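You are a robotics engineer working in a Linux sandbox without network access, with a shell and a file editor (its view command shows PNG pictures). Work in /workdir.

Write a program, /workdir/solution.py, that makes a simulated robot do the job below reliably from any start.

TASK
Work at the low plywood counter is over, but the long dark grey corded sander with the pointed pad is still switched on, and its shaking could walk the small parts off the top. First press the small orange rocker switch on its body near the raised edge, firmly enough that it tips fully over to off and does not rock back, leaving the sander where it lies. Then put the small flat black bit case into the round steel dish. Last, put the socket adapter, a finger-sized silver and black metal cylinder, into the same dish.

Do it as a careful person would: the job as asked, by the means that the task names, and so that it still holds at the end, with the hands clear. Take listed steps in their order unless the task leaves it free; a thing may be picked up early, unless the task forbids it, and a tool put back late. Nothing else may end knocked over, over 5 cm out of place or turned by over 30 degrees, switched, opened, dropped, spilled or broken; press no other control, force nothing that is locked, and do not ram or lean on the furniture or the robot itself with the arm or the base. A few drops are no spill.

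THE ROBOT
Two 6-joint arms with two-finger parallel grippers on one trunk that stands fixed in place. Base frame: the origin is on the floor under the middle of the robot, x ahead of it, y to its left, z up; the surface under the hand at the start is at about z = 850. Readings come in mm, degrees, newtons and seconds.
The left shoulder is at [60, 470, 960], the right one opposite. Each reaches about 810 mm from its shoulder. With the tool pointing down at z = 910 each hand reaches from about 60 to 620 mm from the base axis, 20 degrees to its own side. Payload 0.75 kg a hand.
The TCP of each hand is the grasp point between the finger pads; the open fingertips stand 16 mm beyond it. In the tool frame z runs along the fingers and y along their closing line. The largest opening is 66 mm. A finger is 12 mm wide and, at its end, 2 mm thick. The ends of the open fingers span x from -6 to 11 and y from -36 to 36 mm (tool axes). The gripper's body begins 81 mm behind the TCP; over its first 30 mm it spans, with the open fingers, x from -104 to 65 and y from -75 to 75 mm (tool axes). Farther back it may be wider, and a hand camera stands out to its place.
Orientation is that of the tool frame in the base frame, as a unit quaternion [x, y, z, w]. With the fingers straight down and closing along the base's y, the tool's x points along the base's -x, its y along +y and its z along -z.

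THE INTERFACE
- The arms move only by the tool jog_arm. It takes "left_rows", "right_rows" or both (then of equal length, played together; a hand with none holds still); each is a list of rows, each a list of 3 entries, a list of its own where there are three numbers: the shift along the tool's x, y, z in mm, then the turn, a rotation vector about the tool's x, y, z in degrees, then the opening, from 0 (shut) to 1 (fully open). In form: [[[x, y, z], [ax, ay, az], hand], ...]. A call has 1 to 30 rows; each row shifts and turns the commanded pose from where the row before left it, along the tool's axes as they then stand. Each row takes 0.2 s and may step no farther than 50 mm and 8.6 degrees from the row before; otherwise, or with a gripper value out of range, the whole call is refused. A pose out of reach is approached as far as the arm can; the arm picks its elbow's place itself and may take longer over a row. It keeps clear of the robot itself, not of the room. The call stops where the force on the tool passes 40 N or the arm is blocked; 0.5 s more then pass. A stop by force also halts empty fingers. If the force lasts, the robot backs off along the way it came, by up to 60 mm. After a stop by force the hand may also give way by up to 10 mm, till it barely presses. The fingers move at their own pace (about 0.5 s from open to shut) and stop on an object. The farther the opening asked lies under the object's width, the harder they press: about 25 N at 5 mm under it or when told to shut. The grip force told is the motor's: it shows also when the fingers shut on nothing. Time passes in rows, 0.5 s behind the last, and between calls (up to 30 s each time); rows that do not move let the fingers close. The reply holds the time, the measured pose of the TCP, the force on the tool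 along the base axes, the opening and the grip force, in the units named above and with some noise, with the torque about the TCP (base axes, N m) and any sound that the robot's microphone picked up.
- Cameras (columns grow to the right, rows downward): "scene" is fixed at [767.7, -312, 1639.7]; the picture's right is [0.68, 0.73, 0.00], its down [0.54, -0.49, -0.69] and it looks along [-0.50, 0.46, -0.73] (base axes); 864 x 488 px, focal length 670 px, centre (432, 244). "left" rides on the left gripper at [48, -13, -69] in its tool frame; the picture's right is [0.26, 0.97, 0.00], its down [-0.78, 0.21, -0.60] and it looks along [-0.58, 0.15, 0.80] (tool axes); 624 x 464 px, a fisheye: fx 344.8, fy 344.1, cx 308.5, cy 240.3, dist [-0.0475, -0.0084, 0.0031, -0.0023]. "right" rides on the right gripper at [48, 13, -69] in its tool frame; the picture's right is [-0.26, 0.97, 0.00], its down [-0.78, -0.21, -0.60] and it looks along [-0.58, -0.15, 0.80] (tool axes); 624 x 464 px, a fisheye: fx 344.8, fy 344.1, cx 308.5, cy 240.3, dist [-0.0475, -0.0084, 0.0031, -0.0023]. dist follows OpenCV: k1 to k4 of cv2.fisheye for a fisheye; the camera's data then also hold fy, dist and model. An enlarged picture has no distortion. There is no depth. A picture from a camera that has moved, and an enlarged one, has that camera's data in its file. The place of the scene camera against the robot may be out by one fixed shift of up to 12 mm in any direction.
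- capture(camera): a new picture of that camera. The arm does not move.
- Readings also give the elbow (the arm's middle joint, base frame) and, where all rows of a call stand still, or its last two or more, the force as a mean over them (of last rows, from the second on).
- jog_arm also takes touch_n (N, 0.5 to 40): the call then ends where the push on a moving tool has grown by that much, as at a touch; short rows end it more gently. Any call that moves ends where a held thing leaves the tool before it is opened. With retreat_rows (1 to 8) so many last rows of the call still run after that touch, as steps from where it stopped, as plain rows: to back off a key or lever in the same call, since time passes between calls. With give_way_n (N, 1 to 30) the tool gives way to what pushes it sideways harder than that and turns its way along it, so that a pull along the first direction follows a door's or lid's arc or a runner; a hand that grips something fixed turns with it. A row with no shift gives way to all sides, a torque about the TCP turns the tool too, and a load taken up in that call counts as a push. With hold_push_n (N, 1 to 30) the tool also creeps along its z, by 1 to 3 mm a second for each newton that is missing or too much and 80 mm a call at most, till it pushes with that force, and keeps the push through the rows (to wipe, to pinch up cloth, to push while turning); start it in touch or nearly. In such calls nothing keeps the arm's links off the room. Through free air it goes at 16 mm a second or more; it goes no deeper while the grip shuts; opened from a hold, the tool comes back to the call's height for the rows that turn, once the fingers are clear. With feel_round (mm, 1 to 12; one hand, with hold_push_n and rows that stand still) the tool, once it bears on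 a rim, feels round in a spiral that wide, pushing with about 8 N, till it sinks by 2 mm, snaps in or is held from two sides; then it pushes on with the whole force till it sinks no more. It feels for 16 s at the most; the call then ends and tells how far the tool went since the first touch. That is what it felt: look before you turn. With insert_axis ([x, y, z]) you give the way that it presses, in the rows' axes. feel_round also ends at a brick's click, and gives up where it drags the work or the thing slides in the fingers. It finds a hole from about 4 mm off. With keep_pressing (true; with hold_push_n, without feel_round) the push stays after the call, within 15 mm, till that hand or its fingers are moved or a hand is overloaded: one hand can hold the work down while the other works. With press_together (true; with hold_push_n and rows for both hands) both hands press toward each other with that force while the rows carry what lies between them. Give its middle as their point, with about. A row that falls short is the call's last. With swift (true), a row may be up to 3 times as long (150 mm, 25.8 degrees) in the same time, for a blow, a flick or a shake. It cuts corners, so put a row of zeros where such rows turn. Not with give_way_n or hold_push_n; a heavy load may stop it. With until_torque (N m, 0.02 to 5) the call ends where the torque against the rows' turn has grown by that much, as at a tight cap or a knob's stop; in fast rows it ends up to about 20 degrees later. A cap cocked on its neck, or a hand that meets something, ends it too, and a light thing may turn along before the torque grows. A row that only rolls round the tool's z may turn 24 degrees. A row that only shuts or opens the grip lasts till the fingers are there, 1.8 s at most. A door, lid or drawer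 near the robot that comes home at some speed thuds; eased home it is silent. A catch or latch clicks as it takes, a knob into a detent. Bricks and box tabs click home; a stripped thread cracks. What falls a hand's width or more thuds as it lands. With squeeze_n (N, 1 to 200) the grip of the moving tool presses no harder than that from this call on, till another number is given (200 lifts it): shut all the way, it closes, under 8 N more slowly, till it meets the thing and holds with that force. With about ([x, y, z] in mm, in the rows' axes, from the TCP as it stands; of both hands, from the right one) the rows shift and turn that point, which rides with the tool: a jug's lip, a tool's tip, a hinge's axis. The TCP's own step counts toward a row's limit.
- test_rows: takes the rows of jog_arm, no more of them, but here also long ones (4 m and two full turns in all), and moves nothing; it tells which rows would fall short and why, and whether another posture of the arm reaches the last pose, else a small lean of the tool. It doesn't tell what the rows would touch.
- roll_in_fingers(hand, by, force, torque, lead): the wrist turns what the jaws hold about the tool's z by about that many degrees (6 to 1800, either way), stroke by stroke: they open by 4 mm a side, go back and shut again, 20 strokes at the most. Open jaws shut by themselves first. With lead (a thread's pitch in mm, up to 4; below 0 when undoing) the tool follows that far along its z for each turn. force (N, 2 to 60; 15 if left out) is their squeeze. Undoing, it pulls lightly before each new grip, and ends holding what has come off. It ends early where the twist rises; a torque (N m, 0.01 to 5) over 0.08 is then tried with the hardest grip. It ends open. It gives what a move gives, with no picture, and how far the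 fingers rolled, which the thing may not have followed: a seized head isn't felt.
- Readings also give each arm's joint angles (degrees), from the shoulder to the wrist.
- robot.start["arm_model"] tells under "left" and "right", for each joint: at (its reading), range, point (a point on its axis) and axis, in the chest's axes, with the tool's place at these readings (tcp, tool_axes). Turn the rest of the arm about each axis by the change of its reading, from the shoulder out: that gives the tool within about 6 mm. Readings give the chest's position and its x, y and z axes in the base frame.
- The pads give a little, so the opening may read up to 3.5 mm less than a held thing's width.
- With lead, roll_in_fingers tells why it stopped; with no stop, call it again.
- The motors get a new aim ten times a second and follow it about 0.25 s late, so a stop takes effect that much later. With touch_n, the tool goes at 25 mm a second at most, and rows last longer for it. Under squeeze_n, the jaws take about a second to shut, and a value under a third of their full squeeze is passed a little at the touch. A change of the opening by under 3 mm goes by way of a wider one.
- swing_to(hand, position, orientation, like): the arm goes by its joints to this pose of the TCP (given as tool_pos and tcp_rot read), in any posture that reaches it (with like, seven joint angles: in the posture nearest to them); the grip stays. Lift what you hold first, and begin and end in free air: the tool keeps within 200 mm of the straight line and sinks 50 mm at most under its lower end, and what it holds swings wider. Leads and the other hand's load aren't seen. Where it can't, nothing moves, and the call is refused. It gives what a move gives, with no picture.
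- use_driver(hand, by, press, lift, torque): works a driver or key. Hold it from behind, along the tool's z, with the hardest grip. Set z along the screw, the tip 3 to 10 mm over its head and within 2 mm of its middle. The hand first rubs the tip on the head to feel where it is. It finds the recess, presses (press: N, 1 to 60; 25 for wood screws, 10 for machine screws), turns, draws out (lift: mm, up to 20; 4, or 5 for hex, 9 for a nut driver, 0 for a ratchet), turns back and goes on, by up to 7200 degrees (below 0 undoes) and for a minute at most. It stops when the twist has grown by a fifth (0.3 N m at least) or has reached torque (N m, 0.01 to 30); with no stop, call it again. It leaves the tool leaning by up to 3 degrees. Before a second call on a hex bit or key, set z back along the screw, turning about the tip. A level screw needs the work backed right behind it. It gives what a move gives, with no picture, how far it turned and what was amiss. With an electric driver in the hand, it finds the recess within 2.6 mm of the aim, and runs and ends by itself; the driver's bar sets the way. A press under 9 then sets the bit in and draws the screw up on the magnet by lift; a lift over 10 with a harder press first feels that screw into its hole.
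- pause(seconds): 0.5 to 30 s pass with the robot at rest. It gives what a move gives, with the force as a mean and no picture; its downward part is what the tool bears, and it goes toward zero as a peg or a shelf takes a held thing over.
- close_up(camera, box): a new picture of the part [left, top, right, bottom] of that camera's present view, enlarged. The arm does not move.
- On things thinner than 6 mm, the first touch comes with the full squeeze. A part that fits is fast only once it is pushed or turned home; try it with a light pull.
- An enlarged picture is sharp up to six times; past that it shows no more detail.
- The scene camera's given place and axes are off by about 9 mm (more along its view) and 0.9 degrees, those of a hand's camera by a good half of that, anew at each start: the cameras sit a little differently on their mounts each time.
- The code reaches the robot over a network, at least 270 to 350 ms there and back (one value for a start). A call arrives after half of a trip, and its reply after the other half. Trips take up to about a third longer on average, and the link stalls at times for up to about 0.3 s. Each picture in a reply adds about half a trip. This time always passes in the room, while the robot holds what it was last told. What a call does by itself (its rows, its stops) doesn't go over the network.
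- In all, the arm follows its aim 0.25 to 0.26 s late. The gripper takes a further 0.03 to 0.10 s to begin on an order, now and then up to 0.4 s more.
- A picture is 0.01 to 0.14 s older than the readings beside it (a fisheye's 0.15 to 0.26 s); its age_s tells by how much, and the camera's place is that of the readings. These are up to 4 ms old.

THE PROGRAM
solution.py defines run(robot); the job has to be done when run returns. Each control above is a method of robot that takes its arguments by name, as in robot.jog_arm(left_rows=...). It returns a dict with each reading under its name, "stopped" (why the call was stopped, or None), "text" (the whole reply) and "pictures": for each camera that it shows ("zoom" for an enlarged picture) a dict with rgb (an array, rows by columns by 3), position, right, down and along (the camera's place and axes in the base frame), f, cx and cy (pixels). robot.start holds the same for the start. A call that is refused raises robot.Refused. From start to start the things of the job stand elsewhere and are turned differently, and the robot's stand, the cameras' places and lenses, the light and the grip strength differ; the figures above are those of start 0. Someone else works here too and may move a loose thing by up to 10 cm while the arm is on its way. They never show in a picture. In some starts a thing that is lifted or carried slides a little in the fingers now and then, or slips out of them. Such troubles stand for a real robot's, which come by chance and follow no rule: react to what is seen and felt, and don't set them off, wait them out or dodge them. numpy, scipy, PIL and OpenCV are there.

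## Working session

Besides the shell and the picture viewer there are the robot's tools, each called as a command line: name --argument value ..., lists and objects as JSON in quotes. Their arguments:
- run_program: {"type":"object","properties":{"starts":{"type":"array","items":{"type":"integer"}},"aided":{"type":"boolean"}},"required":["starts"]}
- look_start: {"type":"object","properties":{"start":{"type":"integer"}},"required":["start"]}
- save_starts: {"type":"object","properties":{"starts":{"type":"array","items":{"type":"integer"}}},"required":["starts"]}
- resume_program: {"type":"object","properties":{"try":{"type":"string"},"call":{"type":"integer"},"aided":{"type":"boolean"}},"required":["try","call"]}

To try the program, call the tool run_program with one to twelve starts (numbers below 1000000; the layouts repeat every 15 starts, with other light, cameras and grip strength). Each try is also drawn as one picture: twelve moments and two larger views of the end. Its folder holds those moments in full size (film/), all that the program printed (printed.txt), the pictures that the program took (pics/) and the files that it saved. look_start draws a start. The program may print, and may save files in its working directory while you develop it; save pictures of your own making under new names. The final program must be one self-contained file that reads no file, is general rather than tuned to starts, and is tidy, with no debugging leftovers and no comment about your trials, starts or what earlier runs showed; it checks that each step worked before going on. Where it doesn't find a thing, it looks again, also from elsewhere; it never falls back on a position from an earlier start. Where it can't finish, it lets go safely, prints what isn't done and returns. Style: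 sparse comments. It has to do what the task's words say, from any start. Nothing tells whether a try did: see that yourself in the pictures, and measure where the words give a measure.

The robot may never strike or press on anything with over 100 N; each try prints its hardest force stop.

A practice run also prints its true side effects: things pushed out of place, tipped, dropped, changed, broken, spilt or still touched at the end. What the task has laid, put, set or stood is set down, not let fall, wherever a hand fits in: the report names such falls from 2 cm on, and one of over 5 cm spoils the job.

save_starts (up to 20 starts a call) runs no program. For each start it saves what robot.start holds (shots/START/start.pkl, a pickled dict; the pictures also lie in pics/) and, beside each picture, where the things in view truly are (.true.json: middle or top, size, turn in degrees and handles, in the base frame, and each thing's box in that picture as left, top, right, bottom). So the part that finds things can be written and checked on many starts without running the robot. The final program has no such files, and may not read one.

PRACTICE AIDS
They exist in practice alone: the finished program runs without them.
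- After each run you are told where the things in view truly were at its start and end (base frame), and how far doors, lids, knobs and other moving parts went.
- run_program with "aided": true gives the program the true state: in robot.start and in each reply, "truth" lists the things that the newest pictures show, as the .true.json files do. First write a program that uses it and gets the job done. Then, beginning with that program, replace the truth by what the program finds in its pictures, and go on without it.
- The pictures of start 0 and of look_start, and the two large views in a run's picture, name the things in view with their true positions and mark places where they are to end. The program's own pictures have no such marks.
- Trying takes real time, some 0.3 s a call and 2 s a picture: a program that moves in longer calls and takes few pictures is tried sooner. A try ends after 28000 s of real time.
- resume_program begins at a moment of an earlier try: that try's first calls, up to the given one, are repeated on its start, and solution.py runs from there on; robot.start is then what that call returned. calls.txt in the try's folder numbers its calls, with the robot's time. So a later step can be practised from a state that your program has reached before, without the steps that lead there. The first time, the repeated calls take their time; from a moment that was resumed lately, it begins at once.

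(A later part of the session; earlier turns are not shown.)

View /workdir/dev/m0.png

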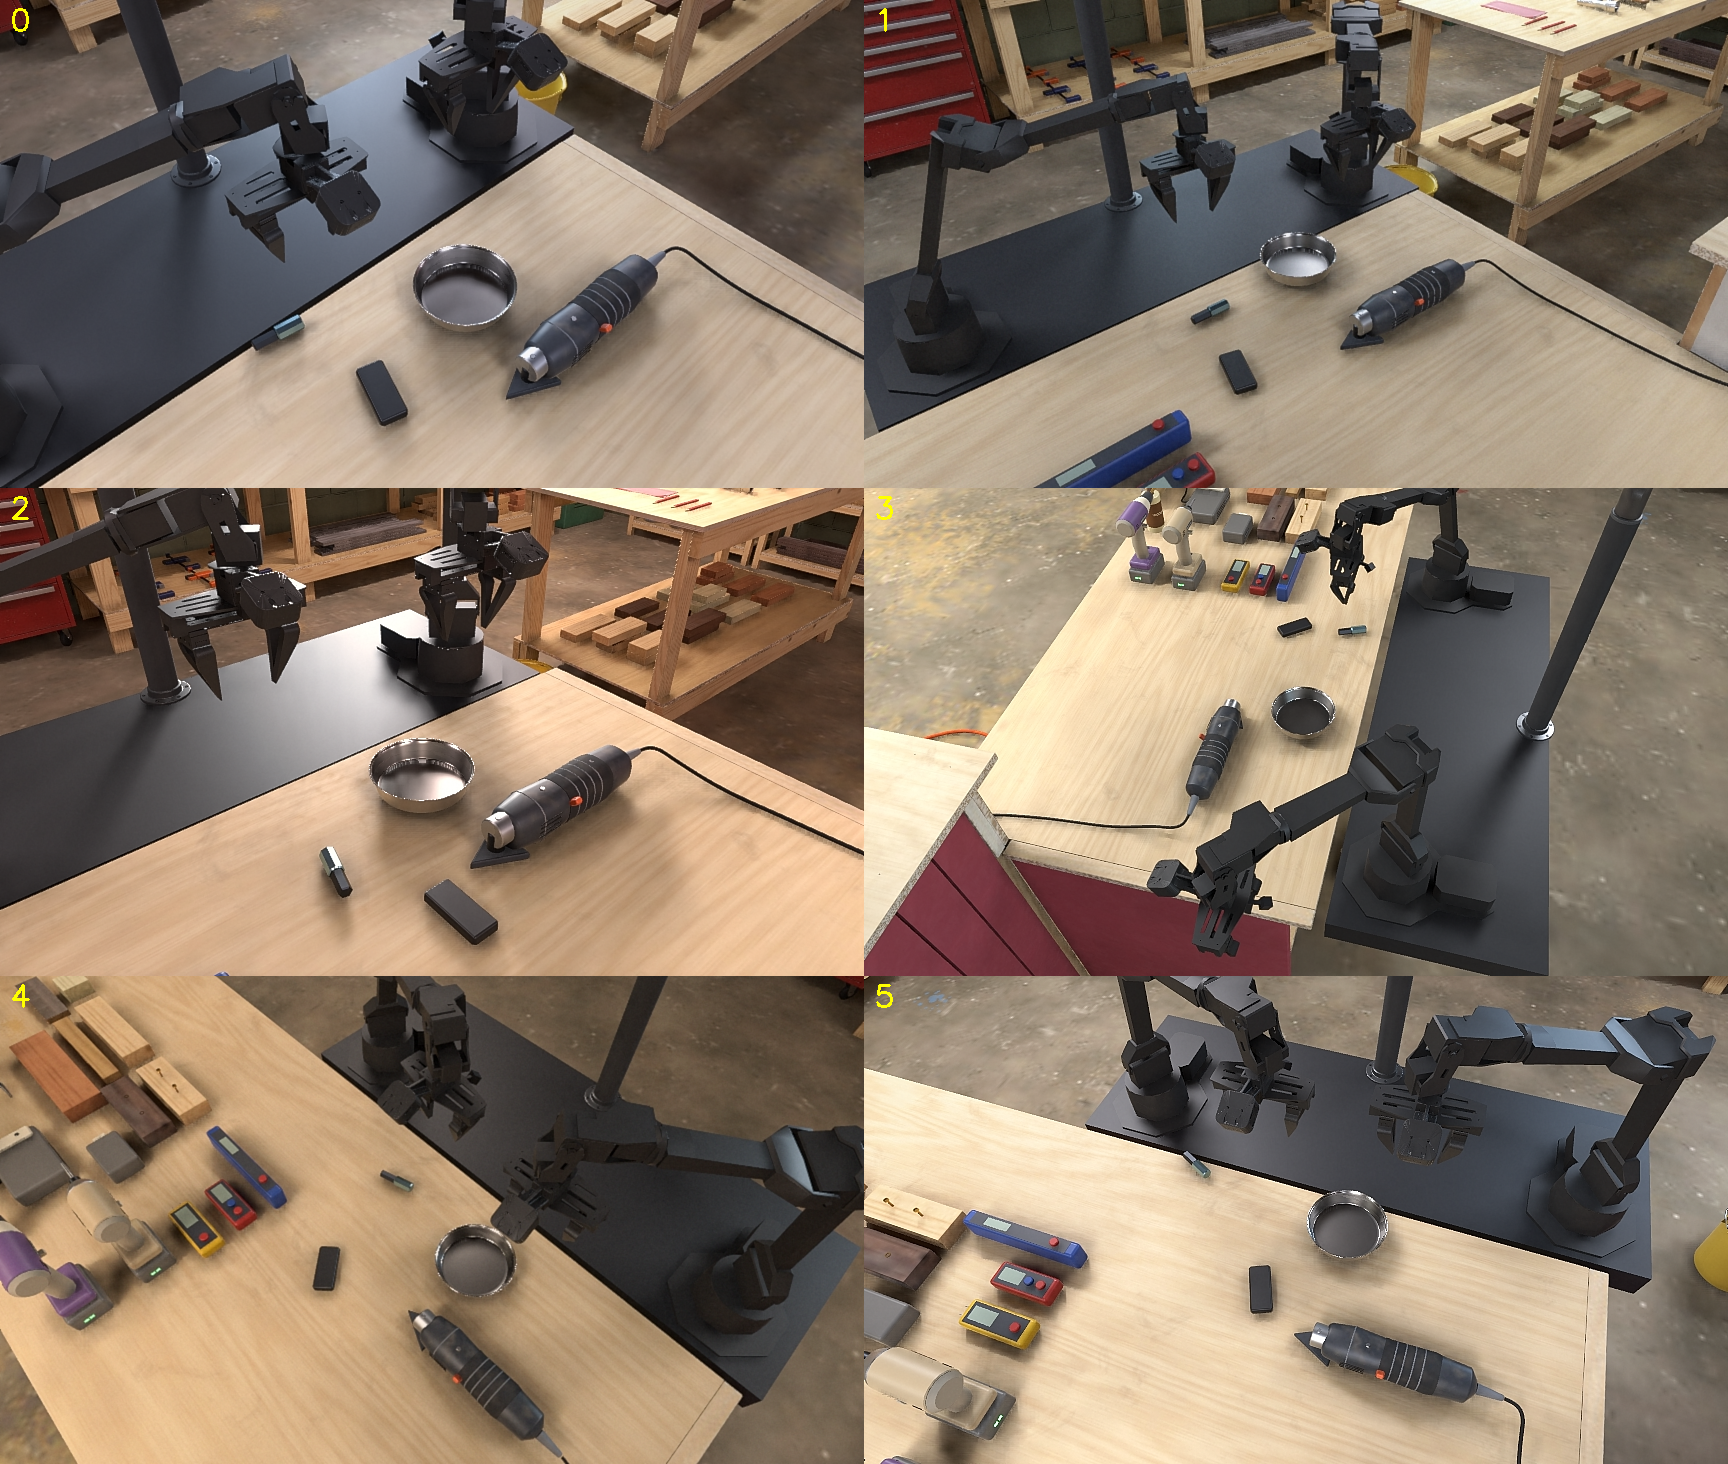

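View /workdir/dev/m1.png

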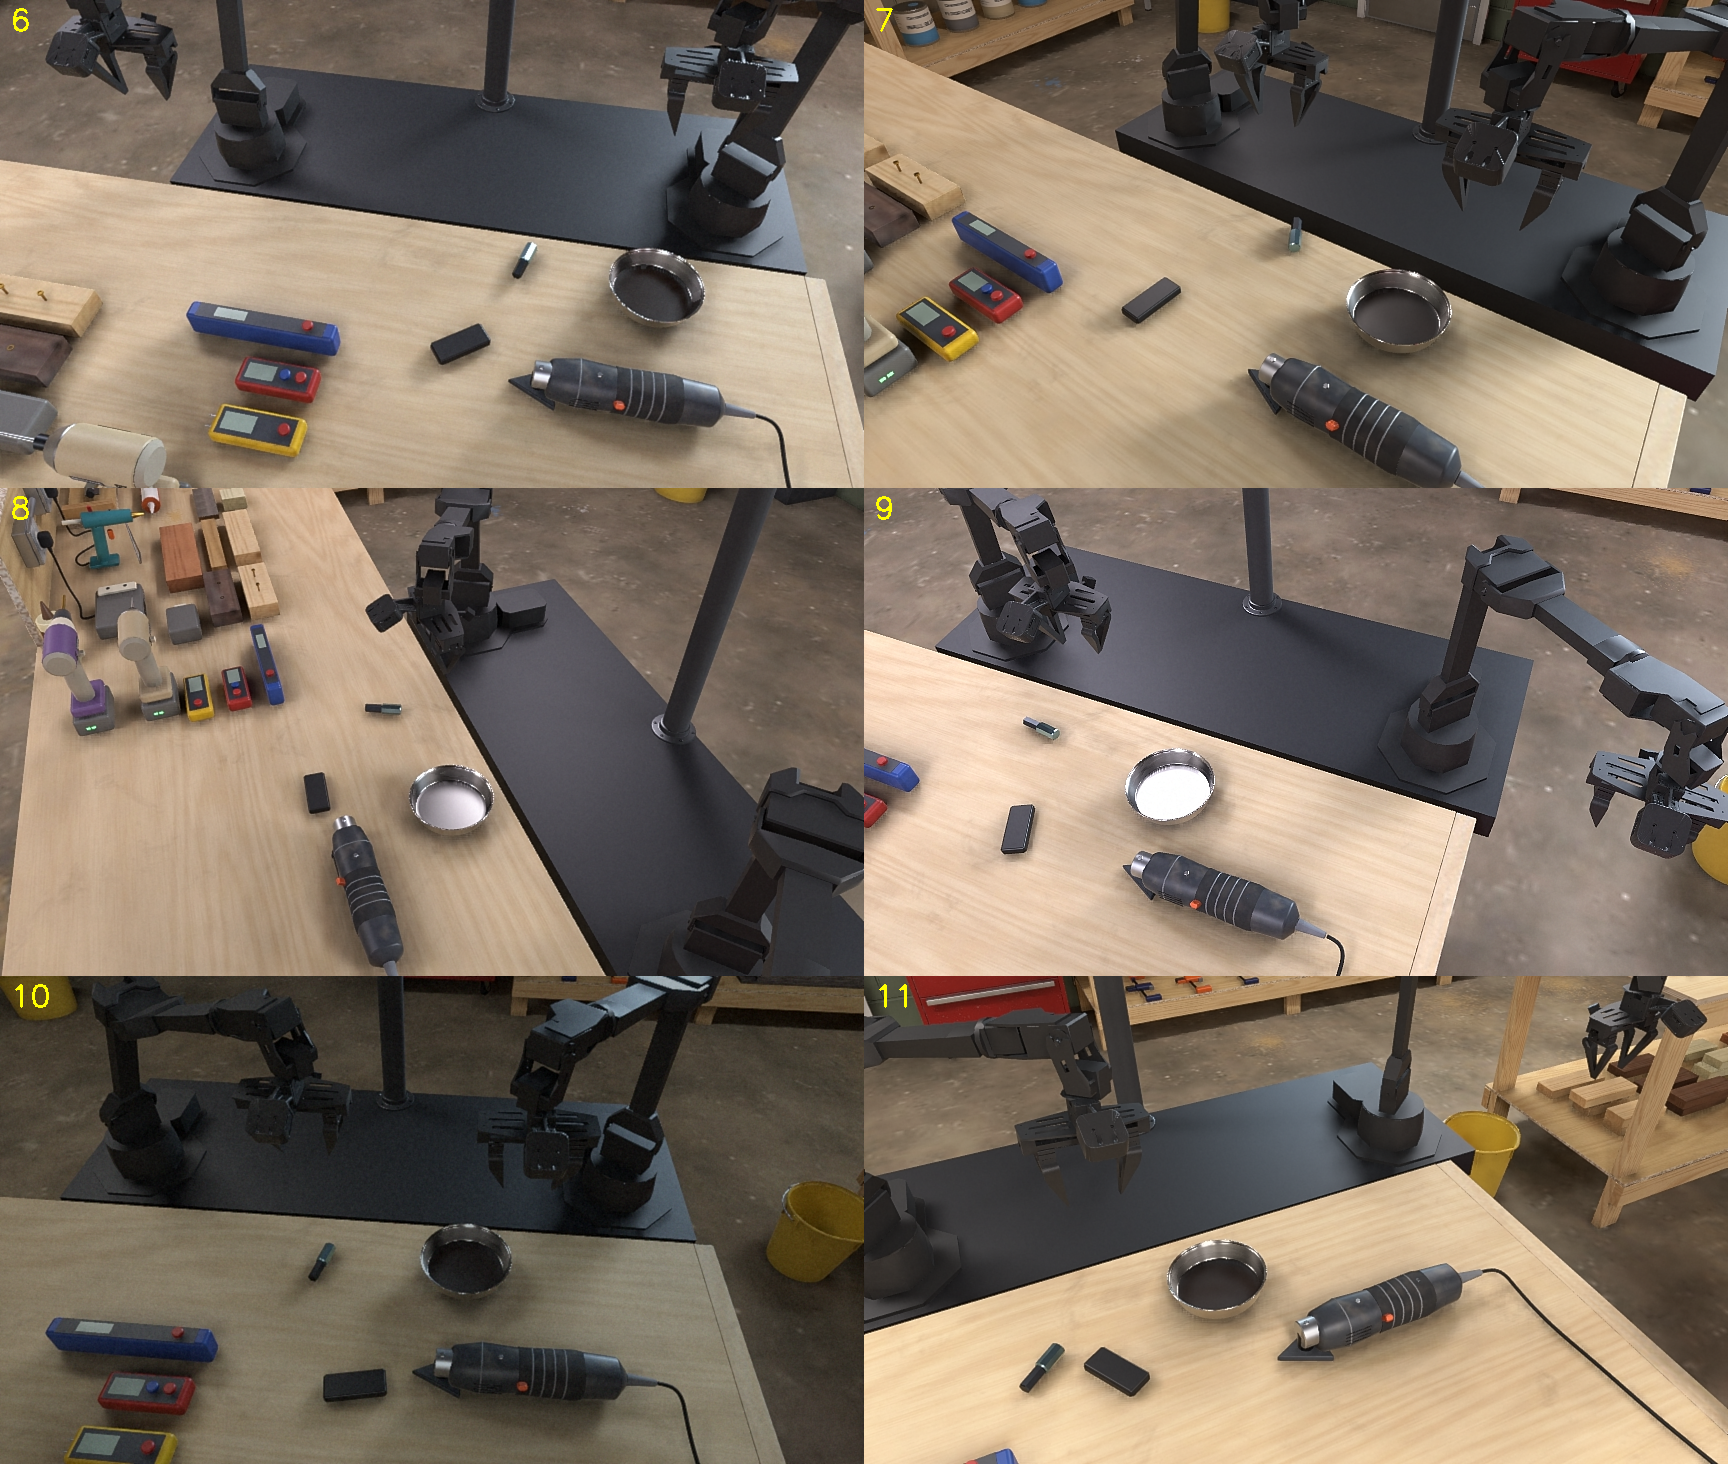

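View /workdir/dev/m2.png

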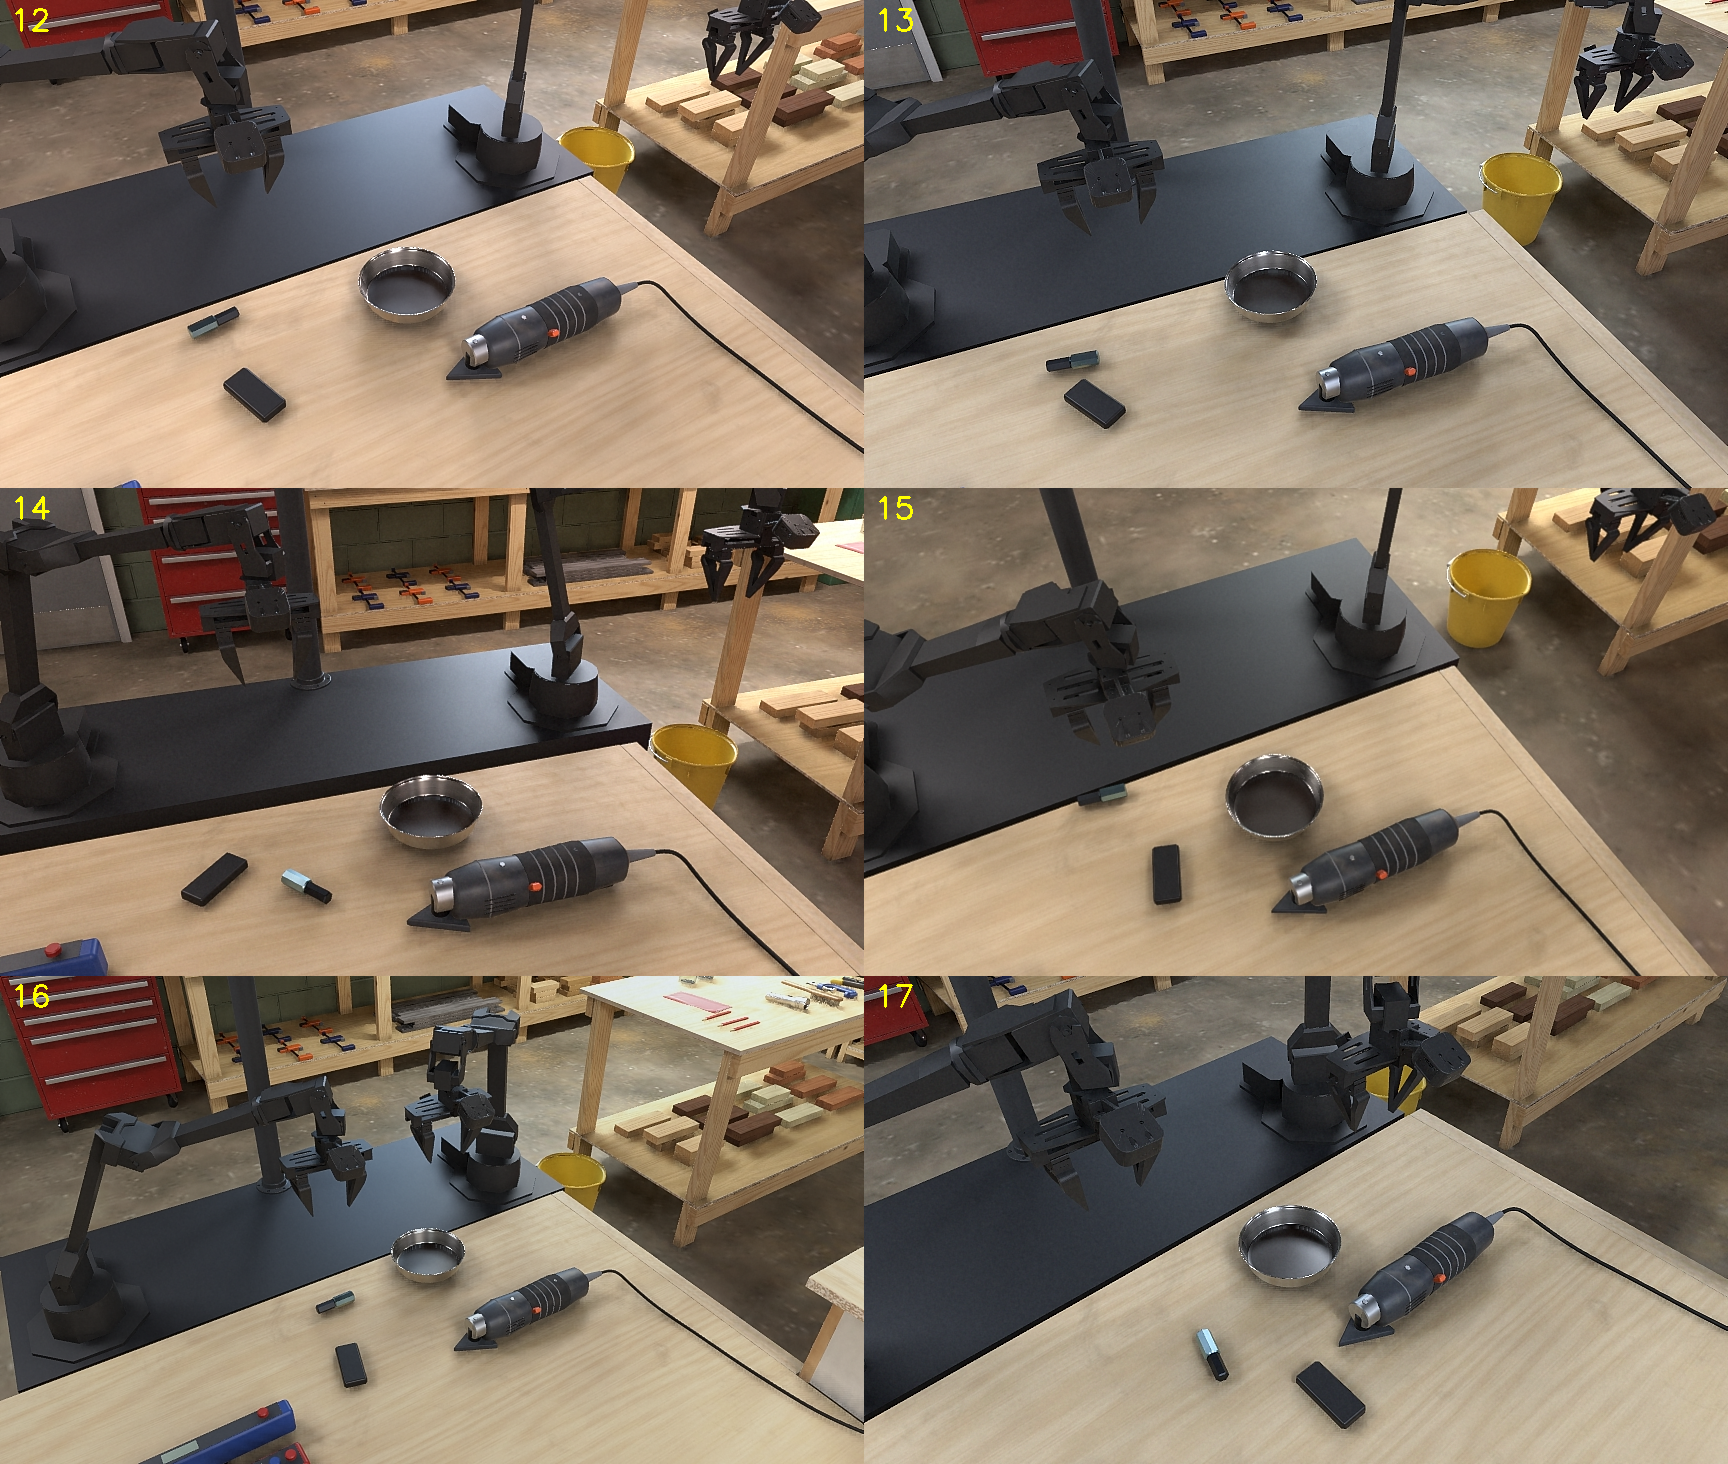

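```bash
cd /workdir; cat > dev/tab.py <<'E'
import json,pickle,sys
for i in range(20):
    T={}
    for c in('scene','left','right'):
        for t in json.load(open(f'shots/{i}/pics/000_{c}.true.json'))['things']: T[t['name']]=t
    d=pickle.load(open(f'shots/{i}/start.pkl','rb'))
    p=d['pictures']['scene']
    print('==',i,d['left_tool_pos'],d['right_tool_pos'],d['chest position'],p['position'],p['along'],p['f'], d['arm_model']['left']['point'][1])
    for n,t in T.items():
        if 'switch' in n: print('  ',n,t['centre'],t.get('handles'),t['axis'],t.get('pivot'),t['now'],t['shut_open'])
        elif 'size' in t: print('  ',n,t['centre'],t['size'],t['yaw'],t['tilt'],t['foot_top_z'])
E
python3 dev/tab.py
```

```text
== 0 [297.2, 193.3, 1135.8] [284.8, -54.3, 1086.5] [-0.1, -0.1, 959.9] [ 767.7 -312.  1639.7] [-0.5037  0.4648 -0.7282] 670.4 [60.0, 470.0, 0.0]
   detail sander switch [531.0, 220.0, 899.0] [[534.0, 220.0, 903.0]] [0.0, -1.0, 0.0] [522.0, 220.0, 892.0] 30.0 [0.0, 30.0]
   bit case [383.0, -48.0, 858.0] [90.0, 40.0, 16.0] 164.0 0 [850.0, 866.0]
   steel parts dish [344.0, 142.0, 871.0] [150.0, 146.0, 42.0] 107.0 0 [850.0, 892.0]
   socket adapter [214.0, -97.0, 861.0] [75.0, 22.0, 22.0] -98.0 0 [850.0, 872.0]
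   detail sander [500.0, 215.0, 883.0] [300.0, 70.0, 67.0] -90.0 0 [850.0, 917.0]
   digital level [495.0, -354.0, 875.0] [240.0, 32.0, 50.0] -90.0 0 [850.0, 900.0]
   laser measure [570.0, -304.0, 864.0] [120.0, 48.0, 28.0] -90.0 0 [850.0, 878.0]
== 1 [349.4, 230.3, 1087.9] [279.0, -75.9, 1087.4] [-0.1, 0.2, 959.8] [1134.4 -511.9 1681.5] [-0.6492  0.5024 -0.5711] 670.4 [60.0, 470.0, 0.0]
   detail sander switch [530.0, 220.0, 899.0] [[534.0, 220.0, 903.0]] [0.0, -1.0, 0.0] [522.0, 220.0, 892.0] 30.0 [0.0, 30.0]
   bit case [438.0, -104.0, 858.0] [90.0, 40.0, 16.0] 165.0 0 [850.0, 866.0]
   steel parts dish [275.0, 150.0, 871.0] [150.0, 146.0, 42.0] 172.0 0 [850.0, 892.0]
   socket adapter [285.0, -63.0, 861.0] [75.0, 22.0, 22.0] -90.0 0 [850.0, 872.0]
   detail sander [500.0, 215.0, 883.0] [300.0, 70.0, 67.0] -90.0 0 [850.0, 917.0]
   digital level [495.0, -352.0, 875.0] [240.0, 32.0, 50.0] -90.0 0 [850.0, 900.0]
   laser measure [570.0, -302.0, 864.0] [120.0, 48.0, 28.0] -90.0 0 [850.0, 878.0]
== 2 [333.2, 252.8, 1087.8] [286.5, -45.8, 1086.7] [0.0, 0.1, 960.0] [ 921.5 -311.5 1433.7] [-0.6422  0.5434 -0.5406] 651.8 [60.0, 470.0, 0.0]
   detail sander switch [530.0, 270.0, 899.0] [[534.0, 270.0, 903.0]] [0.0, -1.0, 0.0] [522.0, 270.0, 892.0] 30.0 [0.0, 30.0]
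   bit case [546.0, 58.0, 858.0] [90.0, 40.0, 16.0] -180.0 0 [850.0, 866.0]
   steel parts dish [337.0, 171.0, 871.0] [150.0, 146.0, 42.0] -40.0 0 [850.0, 892.0]
   socket adapter [406.0, -20.0, 861.0] [75.0, 22.0, 22.0] -15.0 0 [850.0, 872.0]
   detail sander [500.0, 265.0, 883.0] [300.0, 70.0, 67.0] -90.0 0 [850.0, 917.0]
   digital level [495.0, -311.0, 875.0] [240.0, 32.0, 50.0] -90.0 0 [850.0, 900.0]
   laser measure [570.0, -260.0, 864.0] [120.0, 48.0, 28.0] -90.0 0 [850.0, 878.0]
== 3 [295.1, 749.2, 1076.3] [279.3, -78.2, 1087.2] [-0.0, 0.0, 960.0] [ 105.1 1130.5 2051.2] [ 0.1461 -0.6258 -0.7662] 660.2 [60.0, 470.0, 0.0]
   detail sander switch [531.0, 270.0, 899.0] [[534.0, 270.0, 903.0]] [0.0, -1.0, 0.0] [522.0, 270.0, 892.0] 30.0 [0.0, 30.0]
   bit case [432.0, -183.0, 858.0] [90.0, 40.0, 16.0] -140.0 0 [850.0, 866.0]
   steel parts dish [334.0, 129.0, 871.0] [150.0, 146.0, 42.0] 91.0 0 [850.0, 892.0]
   socket adapter [279.0, -204.0, 861.0] [75.0, 22.0, 22.0] 24.0 0 [850.0, 872.0]
   digital level [495.0, -404.0, 875.0] [240.0, 32.0, 50.0] -90.0 0 [850.0, 900.0]
== 4 [309.5, 171.8, 1087.9] [283.5, -60.3, 1086.7] [0.0, 0.0, 960.0] [ 700.1  326.2 1714.5] [-0.3773 -0.3671 -0.8502] 508.2 [60.0, 470.0, 0.0]
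   detail sander switch [530.0, 220.0, 899.0] [[534.0, 220.0, 903.0]] [0.0, -1.0, 0.0] [522.0, 220.0, 892.0] 30.0 [0.0, 30.0]
   bit case [552.0, -104.0, 858.0] [90.0, 40.0, 16.0] -138.0 0 [850.0, 866.0]
   steel parts dish [350.0, 92.0, 871.0] [150.0, 146.0, 42.0] -155.0 0 [850.0, 892.0]
   socket adapter [320.0, -158.0, 861.0] [75.0, 22.0, 22.0] -75.0 0 [850.0, 872.0]
   detail sander [500.0, 215.0, 883.0] [300.0, 70.0, 67.0] -90.0 0 [850.0, 917.0]
== 5 [261.0, 127.0, 1111.1] [267.7, -112.0, 1087.3] [-0.1, 0.1, 960.2] [ 798.7  140.1 1730.3] [-0.5112 -0.1749 -0.8415] 522.3 [60.0, 470.0, 0.0]
   detail sander switch [531.0, 170.0, 899.0] [[534.0, 170.0, 903.0]] [0.0, -1.0, 0.0] [522.0, 170.0, 892.0] 30.0 [0.0, 30.0]
   bit case [440.0, -68.0, 858.0] [90.0, 40.0, 16.0] 24.0 0 [850.0, 866.0]
   steel parts dish [276.0, 43.0, 871.0] [150.0, 146.0, 42.0] -56.0 0 [850.0, 892.0]
   socket adapter [219.0, -298.0, 861.0] [75.0, 22.0, 22.0] -118.0 0 [850.0, 872.0]
   detail sander [500.0, 165.0, 883.0] [300.0, 70.0, 67.0] -90.0 0 [850.0, 917.0]
== 6 [262.9, 325.8, 1174.9] [300.6, -470.0, 1158.4] [-0.2, 0.0, 959.9] [ 965.3  105.2 1699.4] [-0.6375 -0.1346 -0.7586] 631.8 [60.0, 470.0, 0.0]
   detail sander switch [530.0, 270.0, 899.0] [[534.0, 270.0, 903.0]] [0.0, -1.0, 0.0] [522.0, 270.0, 892.0] 30.0 [0.0, 30.0]
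   bit case [452.0, 36.0, 858.0] [90.0, 40.0, 16.0] 127.0 0 [850.0, 866.0]
   steel parts dish [300.0, 329.0, 871.0] [150.0, 146.0, 42.0] 121.0 0 [850.0, 892.0]
   socket adapter [268.0, 115.0, 861.0] [75.0, 22.0, 22.0] -15.0 0 [850.0, 872.0]
   detail sander [500.0, 265.0, 883.0] [300.0, 70.0, 67.0] -90.0 0 [850.0, 917.0]
   digital level [495.0, -269.0, 875.0] [240.0, 32.0, 50.0] -90.0 0 [850.0, 900.0]
   pine cleat [520.0, -660.0, 869.0] [200.0, 70.0, 38.0] -90.0 0 [850.0, 888.0]
== 7 [359.9, 287.6, 1110.5] [278.2, -81.7, 1087.0] [-0.0, -0.2, 960.0] [ 935.2  401.3 1528.7] [-0.6373 -0.4141 -0.6499] 595.4 [60.0, 470.0, 0.0]
   detail sander switch [580.0, 220.0, 899.0] [[584.0, 220.0, 903.0]] [0.0, -1.0, 0.0] [572.0, 220.0, 892.0] 30.0 [0.0, 30.0]
   bit case [528.0, -136.0, 858.0] [90.0, 40.0, 16.0] 175.0 0 [850.0, 866.0]
   steel parts dish [356.0, 193.0, 871.0] [150.0, 146.0, 42.0] -27.0 0 [850.0, 892.0]
   socket adapter [277.0, -40.0, 861.0] [75.0, 22.0, 22.0] -149.0 0 [850.0, 872.0]
   detail sander [550.0, 215.0, 883.0] [300.0, 70.0, 67.0] -90.0 0 [850.0, 917.0]
== 8 [316.9, 729.6, 1074.5] [276.1, -89.6, 1087.0] [-0.0, -0.0, 960.1] [ 606.3  766.1 1808.2] [-0.2376 -0.6738 -0.6997] 670.4 [60.0, 470.0, 0.0]
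   detail sander switch [531.0, 170.0, 899.0] [[534.0, 170.0, 903.0]] [0.0, -1.0, 0.0] [522.0, 170.0, 892.0] 30.0 [0.0, 30.0]
   bit case [526.0, -60.0, 858.0] [90.0, 40.0, 16.0] -96.0 0 [850.0, 866.0]
   steel parts dish [306.0, 57.0, 871.0] [150.0, 146.0, 42.0] 63.0 0 [850.0, 892.0]
   socket adapter [346.0, -235.0, 861.0] [75.0, 22.0, 22.0] -24.0 0 [850.0, 872.0]
   detail sander [500.0, 165.0, 883.0] [300.0, 70.0, 67.0] -90.0 0 [850.0, 917.0]
== 9 [310.0, 736.4, 1075.1] [272.8, -98.9, 1087.1] [0.0, 0.1, 959.9] [ 888.5  516.9 1804.9] [-0.5987 -0.2505 -0.7608] 670.2 [60.0, 470.0, 0.0]
   detail sander switch [531.0, 220.0, 899.0] [[534.0, 220.0, 903.0]] [0.0, -1.0, 0.0] [522.0, 220.0, 892.0] 30.0 [0.0, 30.0]
   bit case [503.0, -132.0, 858.0] [90.0, 40.0, 16.0] 26.0 0 [850.0, 866.0]
   steel parts dish [348.0, 75.0, 871.0] [150.0, 146.0, 42.0] 78.0 0 [850.0, 892.0]
   socket adapter [304.0, -228.0, 861.0] [75.0, 22.0, 22.0] -97.0 0 [850.0, 872.0]
   detail sander [500.0, 215.0, 883.0] [300.0, 70.0, 67.0] -90.0 0 [850.0, 917.0]
== 10 [326.0, 262.5, 1088.3] [284.8, -55.8, 1086.5] [0.1, 0.0, 960.1] [ 915.9  173.5 1616.8] [-0.6872 -0.0506 -0.7247] 582.5 [60.0, 470.0, 0.0]
   detail sander switch [530.0, 270.0, 899.0] [[534.0, 270.0, 903.0]] [0.0, -1.0, 0.0] [522.0, 270.0, 892.0] 30.0 [0.0, 30.0]
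   bit case [529.0, 38.0, 858.0] [90.0, 40.0, 16.0] 102.0 0 [850.0, 866.0]
   steel parts dish [304.0, 185.0, 871.0] [150.0, 146.0, 42.0] 75.0 0 [850.0, 892.0]
   socket adapter [312.0, -57.0, 861.0] [75.0, 22.0, 22.0] -13.0 0 [850.0, 872.0]
   detail sander [500.0, 265.0, 883.0] [300.0, 70.0, 67.0] -90.0 0 [850.0, 917.0]
   digital level [495.0, -297.0, 875.0] [240.0, 32.0, 50.0] -90.0 0 [850.0, 900.0]
   laser measure [570.0, -247.0, 864.0] [120.0, 48.0, 28.0] -90.0 0 [850.0, 878.0]
== 11 [342.4, 701.8, 1076.2] [316.4, -158.4, 1087.5] [-0.0, -0.0, 959.9] [1032.7 -206.6 1613. ] [-0.6855  0.3185 -0.6547] 670.4 [60.0, 470.0, 0.0]
   detail sander switch [531.0, 170.0, 899.0] [[534.0, 170.0, 903.0]] [0.0, -1.0, 0.0] [522.0, 170.0, 892.0] 30.0 [0.0, 30.0]
   bit case [427.0, -191.0, 858.0] [90.0, 40.0, 16.0] 33.0 0 [850.0, 866.0]
   steel parts dish [341.0, -11.0, 871.0] [150.0, 146.0, 42.0] 45.0 0 [850.0, 892.0]
   socket adapter [380.0, -282.0, 861.0] [75.0, 22.0, 22.0] -48.0 0 [850.0, 872.0]
   digital level [527.0, -450.0, 875.0] [240.0, 32.0, 50.0] -90.0 0 [850.0, 900.0]
   detail sander [500.0, 165.0, 883.0] [300.0, 70.0, 67.0] -90.0 0 [850.0, 917.0]
   laser measure [602.0, -400.0, 864.0] [120.0, 48.0, 28.0] -90.0 0 [850.0, 878.0]
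== 12 [305.4, 734.8, 1087.6] [265.2, -118.4, 1087.8] [0.2, 0.2, 960.1] [ 963.8 -235.6 1593.3] [-0.6566  0.3651 -0.66  ] 658.2 [60.0, 470.0, 0.0]
   detail sander switch [531.0, 220.0, 899.0] [[534.0, 220.0, 903.0]] [0.0, -1.0, 0.0] [522.0, 220.0, 892.0] 30.0 [0.0, 30.0]
   bit case [401.0, -176.0, 858.0] [90.0, 40.0, 16.0] 21.0 0 [850.0, 866.0]
   steel parts dish [331.0, 93.0, 871.0] [150.0, 146.0, 42.0] -160.0 0 [850.0, 892.0]
   socket adapter [248.0, -189.0, 861.0] [75.0, 22.0, 22.0] 98.0 0 [850.0, 872.0]
== 13 [278.9, 762.0, 1076.2] [283.3, -61.2, 1086.3] [0.2, 0.0, 960.1] [1022.5  -89.1 1629.3] [-0.708   0.2773 -0.6495] 670.4 [60.0, 470.0, 0.0]
   detail sander switch [530.0, 270.0, 899.0] [[534.0, 270.0, 903.0]] [0.0, -1.0, 0.0] [522.0, 270.0, 892.0] 30.0 [0.0, 30.0]
   bit case [384.0, -147.0, 858.0] [90.0, 40.0, 16.0] -147.0 0 [850.0, 866.0]
   steel parts dish [277.0, 158.0, 871.0] [150.0, 146.0, 42.0] 152.0 0 [850.0, 892.0]
   socket adapter [297.0, -165.0, 861.0] [75.0, 22.0, 22.0] -98.0 0 [850.0, 872.0]
   detail sander [500.0, 265.0, 883.0] [300.0, 70.0, 67.0] -90.0 0 [850.0, 917.0]
== 14 [247.0, 662.6, 1112.6] [272.1, -99.5, 1087.2] [0.0, 0.0, 959.9] [1137.  -121.9 1484.8] [-0.8145  0.266  -0.5156] 670.4 [60.0, 470.0, 0.0]
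   detail sander switch [580.0, 170.0, 899.0] [[584.0, 170.0, 903.0]] [0.0, -1.0, 0.0] [572.0, 170.0, 892.0] 30.0 [0.0, 30.0]
   bit case [400.0, -208.0, 858.0] [90.0, 40.0, 16.0] 135.0 0 [850.0, 866.0]
   steel parts dish [372.0, 101.0, 871.0] [150.0, 146.0, 42.0] -160.0 0 [850.0, 892.0]
   socket adapter [456.0, -93.0, 861.0] [75.0, 22.0, 22.0] 39.0 0 [850.0, 872.0]
   detail sander [550.0, 165.0, 883.0] [300.0, 70.0, 67.0] -90.0 0 [850.0, 917.0]
== 15 [272.8, 768.1, 1098.0] [288.0, -34.2, 1085.9] [-0.0, -0.1, 959.8] [ 861.2  -73.7 1758.6] [-0.5642  0.2662 -0.7816] 670.4 [60.0, 470.0, 0.0]
   detail sander switch [530.0, 220.0, 899.0] [[534.0, 220.0, 903.0]] [0.0, -1.0, 0.0] [522.0, 220.0, 892.0] 30.0 [0.0, 30.0]
   bit case [383.0, -48.0, 858.0] [90.0, 40.0, 16.0] 164.0 0 [850.0, 866.0]
   steel parts dish [344.0, 142.0, 871.0] [150.0, 146.0, 42.0] 107.0 0 [850.0, 892.0]
   socket adapter [214.0, -97.0, 861.0] [75.0, 22.0, 22.0] -98.0 0 [850.0, 872.0]
   detail sander [500.0, 215.0, 883.0] [300.0, 70.0, 67.0] -90.0 0 [850.0, 917.0]
   laser measure [570.0, -304.0, 864.0] [120.0, 48.0, 28.0] -90.0 0 [850.0, 878.0]
== 16 [310.9, 171.2, 1134.9] [284.5, -56.0, 1087.2] [0.0, 0.0, 959.9] [1174.  -392.7 1721.6] [-0.687   0.411  -0.5992] 670.4 [60.0, 470.0, 0.0]
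   detail sander switch [530.0, 220.0, 899.0] [[534.0, 220.0, 903.0]] [0.0, -1.0, 0.0] [522.0, 220.0, 892.0] 30.0 [0.0, 30.0]
   bit case [438.0, -104.0, 858.0] [90.0, 40.0, 16.0] 165.0 0 [850.0, 866.0]
   steel parts dish [275.0, 150.0, 871.0] [150.0, 146.0, 42.0] 172.0 0 [850.0, 892.0]
   socket adapter [285.0, -63.0, 861.0] [75.0, 22.0, 22.0] -90.0 0 [850.0, 872.0]
   detail sander [500.0, 215.0, 883.0] [300.0, 70.0, 67.0] -90.0 0 [850.0, 917.0]
   digital level [495.0, -352.0, 875.0] [240.0, 32.0, 50.0] -90.0 0 [850.0, 900.0]
   laser measure [570.0, -302.0, 864.0] [120.0, 48.0, 28.0] -90.0 0 [850.0, 878.0]
== 17 [382.5, 282.0, 1087.9] [286.2, -49.5, 1086.6] [-0.1, 0.0, 959.9] [ 840.7 -257.3 1566.1] [-0.5418  0.4772 -0.6919] 636.0 [60.0, 470.0, 0.0]
   detail sander switch [531.0, 270.0, 899.0] [[534.0, 270.0, 903.0]] [0.0, -1.0, 0.0] [522.0, 270.0, 892.0] 30.0 [0.0, 30.0]
   bit case [546.0, 58.0, 858.0] [90.0, 40.0, 16.0] -180.0 0 [850.0, 866.0]
   steel parts dish [337.0, 171.0, 871.0] [150.0, 146.0, 42.0] -40.0 0 [850.0, 892.0]
   socket adapter [406.0, -20.0, 861.0] [75.0, 22.0, 22.0] -15.0 0 [850.0, 872.0]
   detail sander [500.0, 265.0, 883.0] [300.0, 70.0, 67.0] -90.0 0 [850.0, 917.0]
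   digital level [495.0, -311.0, 875.0] [240.0, 32.0, 50.0] -90.0 0 [850.0, 900.0]
   laser measure [570.0, -260.0, 864.0] [120.0, 48.0, 28.0] -90.0 0 [850.0, 878.0]
== 18 [294.9, 749.1, 1076.3] [279.1, -78.8, 1087.3] [0.0, 0.1, 960.1] [ 590.7 -304.3 1827.3] [-0.2653  0.3378 -0.9031] 588.0 [60.0, 470.0, 0.0]
   detail sander switch [531.0, 270.0, 899.0] [[534.0, 270.0, 903.0]] [0.0, -1.0, 0.0] [522.0, 270.0, 892.0] 30.0 [0.0, 30.0]
   bit case [432.0, -183.0, 858.0] [90.0, 40.0, 16.0] -140.0 0 [850.0, 866.0]
   steel parts dish [334.0, 129.0, 871.0] [150.0, 146.0, 42.0] 91.0 0 [850.0, 892.0]
   socket adapter [279.0, -204.0, 861.0] [75.0, 22.0, 22.0] 24.0 0 [850.0, 872.0]
   digital level [495.0, -404.0, 875.0] [240.0, 32.0, 50.0] -90.0 0 [850.0, 900.0]
== 19 [312.5, 165.9, 1087.8] [277.5, -84.6, 1087.1] [0.1, 0.1, 959.9] [ 689.4  563.2 1545.1] [-0.3425 -0.6597 -0.6689] 633.6 [60.0, 470.0, 0.0]
   detail sander switch [531.0, 220.0, 899.0] [[534.0, 220.0, 903.0]] [0.0, -1.0, 0.0] [522.0, 220.0, 892.0] 30.0 [0.0, 30.0]
   bit case [552.0, -104.0, 858.0] [90.0, 40.0, 16.0] -138.0 0 [850.0, 866.0]
   steel parts dish [350.0, 92.0, 871.0] [150.0, 146.0, 42.0] -155.0 0 [850.0, 892.0]
   socket adapter [320.0, -158.0, 861.0] [75.0, 22.0, 22.0] -75.0 0 [850.0, 872.0]
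   detail sander [500.0, 215.0, 883.0] [300.0, 70.0, 67.0] -90.0 0 [850.0, 917.0]
```

```bash
cd /workdir; cat > solution.py <<'E'
import numpy as np, pickle
from scipy.spatial.transform import Rotation as Rot
LOG=[]
def run(robot):
    def rec(tag,r):
        LOG.append((tag,r)); 
        print(tag, r['text'] if len(LOG)<6 else {k:r.get(k) for k in ('t','stopped','left_tool_pos','left_tcp_rot','left_force','left_grip_width','left_gripper_force')}, list(r.get('pictures',{})), list(r) if len(LOG)<6 else '')
        return r
    s=rec('start',robot.start)
    rec('z1',robot.close_up(camera='scene',box=[570,308,642,349]))
    rec('z2',robot.close_up(camera='left',box=[243,255,323,315]))
    Z=[0,0,0]
    rec('shut',robot.jog_arm(left_rows=[[Z,Z,0]]*3))
    rec('cap',robot.capture(camera='left'))
    rec('still',robot.jog_arm(left_rows=[[Z,Z,0]]*3))
    rec('mv',robot.jog_arm(left_rows=[[[-40,4,0],Z,0]]*6))
    rec('still',robot.jog_arm(left_rows=[[Z,Z,0]]*3))
    rec('cap',robot.capture(camera='left'))
    rec('mv',robot.jog_arm(left_rows=[[[0,0,20],Z,0]]*5))
    rec('cap',robot.capture(camera='left'))
    rec('mv',robot.jog_arm(left_rows=[[[0,0,10],Z,0]]*6))
    rec('cap',robot.capture(camera='left'))
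    rec('cap',robot.capture(camera='scene'))
    for i in range(4):
        rec('mv1',robot.jog_arm(left_rows=[[[0,2,0],Z,0]]))
    for i in range(4):
        rec('mv2',robot.jog_arm(left_rows=[[[0,-2,0],Z,0]]))
    for i in range(4):
        rec('mv3',robot.jog_arm(left_rows=[[[0,0,-2],Z,0]]))
    rec('pause',robot.pause(seconds=1))
    print(robot.test_rows(left_rows=[[[-200,0,0],Z,0]]))
    pickle.dump(LOG,open('log.pkl','wb'))
E
```

```text
(no output)
```

run_program --starts '[0]' --aided true

```text
start 0: the program ran to its end; ended at 30 s after 27 calls; force stops 0; side effects: none; picture: runs/002_start0/film.png
truly, at the start (base frame, mm): detail sander switch middle [531.0, 220.0, 899.0], turned to 30.0 degrees (shut 0.0, open 30.0); bit case middle [383.0, -48.0, 858.0], turned 164.0 degrees; steel parts dish middle [344.0, 142.0, 871.0], turned 107.0 degrees; socket adapter middle [214.0, -97.0, 861.0], turned -98.0 degrees; detail sander middle [500.0, 215.0, 883.0], turned -90.0 degrees; laser measure power button middle [570.0, -266.0, 884.0], slid to -0.0 (shut 0.0, open 4.0); laser measure measure button middle [570.0, -290.0, 884.0], slid to -0.0 (shut 0.0, open 4.0); digital level middle [495.0, -354.0, 875.0], turned -90.0 degrees; laser measure middle [570.0, -304.0, 864.0], turned -90.0 degrees
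truly, at the end (base frame, mm): detail sander switch middle [531.0, 220.0, 899.0], turned to 30.0 degrees (shut 0.0, open 30.0); bit case middle [383.0, -48.0, 858.0], turned 164.0 degrees; steel parts dish middle [344.0, 142.0, 871.0], turned 107.0 degrees; socket adapter middle [214.0, -97.0, 861.0], turned -98.0 degrees; detail sander middle [500.0, 215.0, 883.0], turned -90.0 degrees; laser measure power button middle [570.0, -266.0, 884.0], slid to -0.0 (shut 0.0, open 4.0); laser measure measure button middle [570.0, -290.0, 884.0], slid to -0.0 (shut 0.0, open 4.0); digital level middle [495.0, -354.0, 875.0], turned -90.0 degrees; laser measure middle [570.0, -304.0, 864.0], turned -90.0 degrees
truly, parts that move: detail sander switch turns from 0 (shut) to 30 (open) degrees: 30 at the start, 30 to 30 on the way, 30 at the end; laser measure power button slides from 0 (shut) to 4 (open) mm: -0 at the start, -0 to -0 on the way, -0 at the end; laser measure measure button slides from 0 (shut) to 4 (open) mm: -0 at the start, -0 to -0 on the way, -0 at the end; digital level power button slides from 0 (shut) to 4 (open) mm: -0 at the start, -0 to -0 on the way, -0 at the end
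t': [0.002, 1.0, 0.008, -0.014], 'left_force': [-5.6, 5.0, -8.4], 'left_grip_width': 0.0, 'left_gripper_force': 19.4} [] 
mv3 {'t': 26.8, 'stopped': None, 'left_tool_pos': [453.6, 211.1, 968.5], 'left_tcp_rot': [0.002, 1.0, 0.008, -0.014], 'left_force': [-5.6, 4.4, -8.1], 'left_grip_width': 0.0, 'left_gripper_force': 19.9} [] 
mv3 {'t': 27.9, 'stopped': None, 'left_tool_pos': [454.0, 211.0, 970.3], 'left_tcp_rot': [0.002, 1.0, 0.008, -0.013], 'left_force': [-7.0, 3.9, -7.9], 'left_grip_width': 0.0, 'left_gripper_force': 19.9} [] 
pause {'t': 29.8, 'stopped': None, 'left_tool_pos': [454.3, 210.5, 971.6], 'left_tcp_rot': [0.002, 1.0, 0.008, -0.013], 'left_force': [-4.9, 3.6, -7.5], 'left_grip_width': 0.0, 'left_gripper_force': 19.6} [] 
{'stopped': None, 'text': 'left hand would fall short: row 1 (row 1: the arm is stretched; short by 98.0 mm and 0.0 degrees; no clear posture reaches the last pose from here)', 'left hand would fall short': 'row 1 (row 1: the arm is stretched; short by 98.0 mm and 0.0 degrees; no clear posture reaches the last pose from here)', 'truth': [{'name': 'detail sander switch', 'centre': [531.0, 220.0, 899.0], 'handles': [[534.0, 220.0, 903.0]], 'moves': 'turns', 'axis': [0.0, -1.0, 0.0], 'pivot': [522.0, 220.0, 892.0], 'now': 30.0, 'shut_open': [0.0, 30.0]}, {'name': 'bit case', 'centre': [383.0, -48.0, 858.0], 'size': [90.0, 40.0, 16.0], 'yaw': 164.0, 'tilt': 0, 'foot_top_z': [850.0, 866.0]}, {'name': 'steel parts dish', 'centre': [344.0, 142.0, 871.0], 'size': [150.0, 146.0, 42.0], 'yaw': 107.0, 'tilt': 0, 'foot_top_z': [850.0, 892.0]}, {'name': 'socket adapter', 'centre': [214.0, -97.0, 861.0], 'size': [75.0, 22.0, 22.0], 'yaw': -98.0, 'tilt': 0, 'foot_top_z': [850.0, 872.0]}, {'name': 'detail sander', 'centre': [500.0, 215.0, 883.0], 'size': [300.0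, 70.0, 67.0], 'yaw': -90.0, 'tilt': 0, 'foot_top_z': [850.0, 917.0]}, {'name': 'laser measure power button', 'centre': [570.0, -266.0, 884.0], 'moves': 'slides', 'axis': [0.0, 0.0, -1.0], 'now': -0.0, 'shut_open': [0.0, 4.0]}, {'name': 'laser measure measure button', 'centre': [570.0, -290.0, 884.0], 'moves': 'slides', 'axis': [0.0, 0.0, -1.0], 'now': -0.0, 'shut_open': [0.0, 4.0]}, {'name': 'digital level', 'centre': [495.0, -354.0, 875.0], 'size': [240.0, 32.0, 50.0], 'yaw': -90.0, 'tilt': 0, 'foot_top_z': [850.0, 900.0]}, {'name': 'laser measure', 'centre': [570.0, -304.0, 864.0], 'size': [120.0, 48.0, 28.0], 'yaw': -90.0, 'tilt': 0, 'foot_top_z': [850.0, 878.0]}], 'pictures': {}}
```

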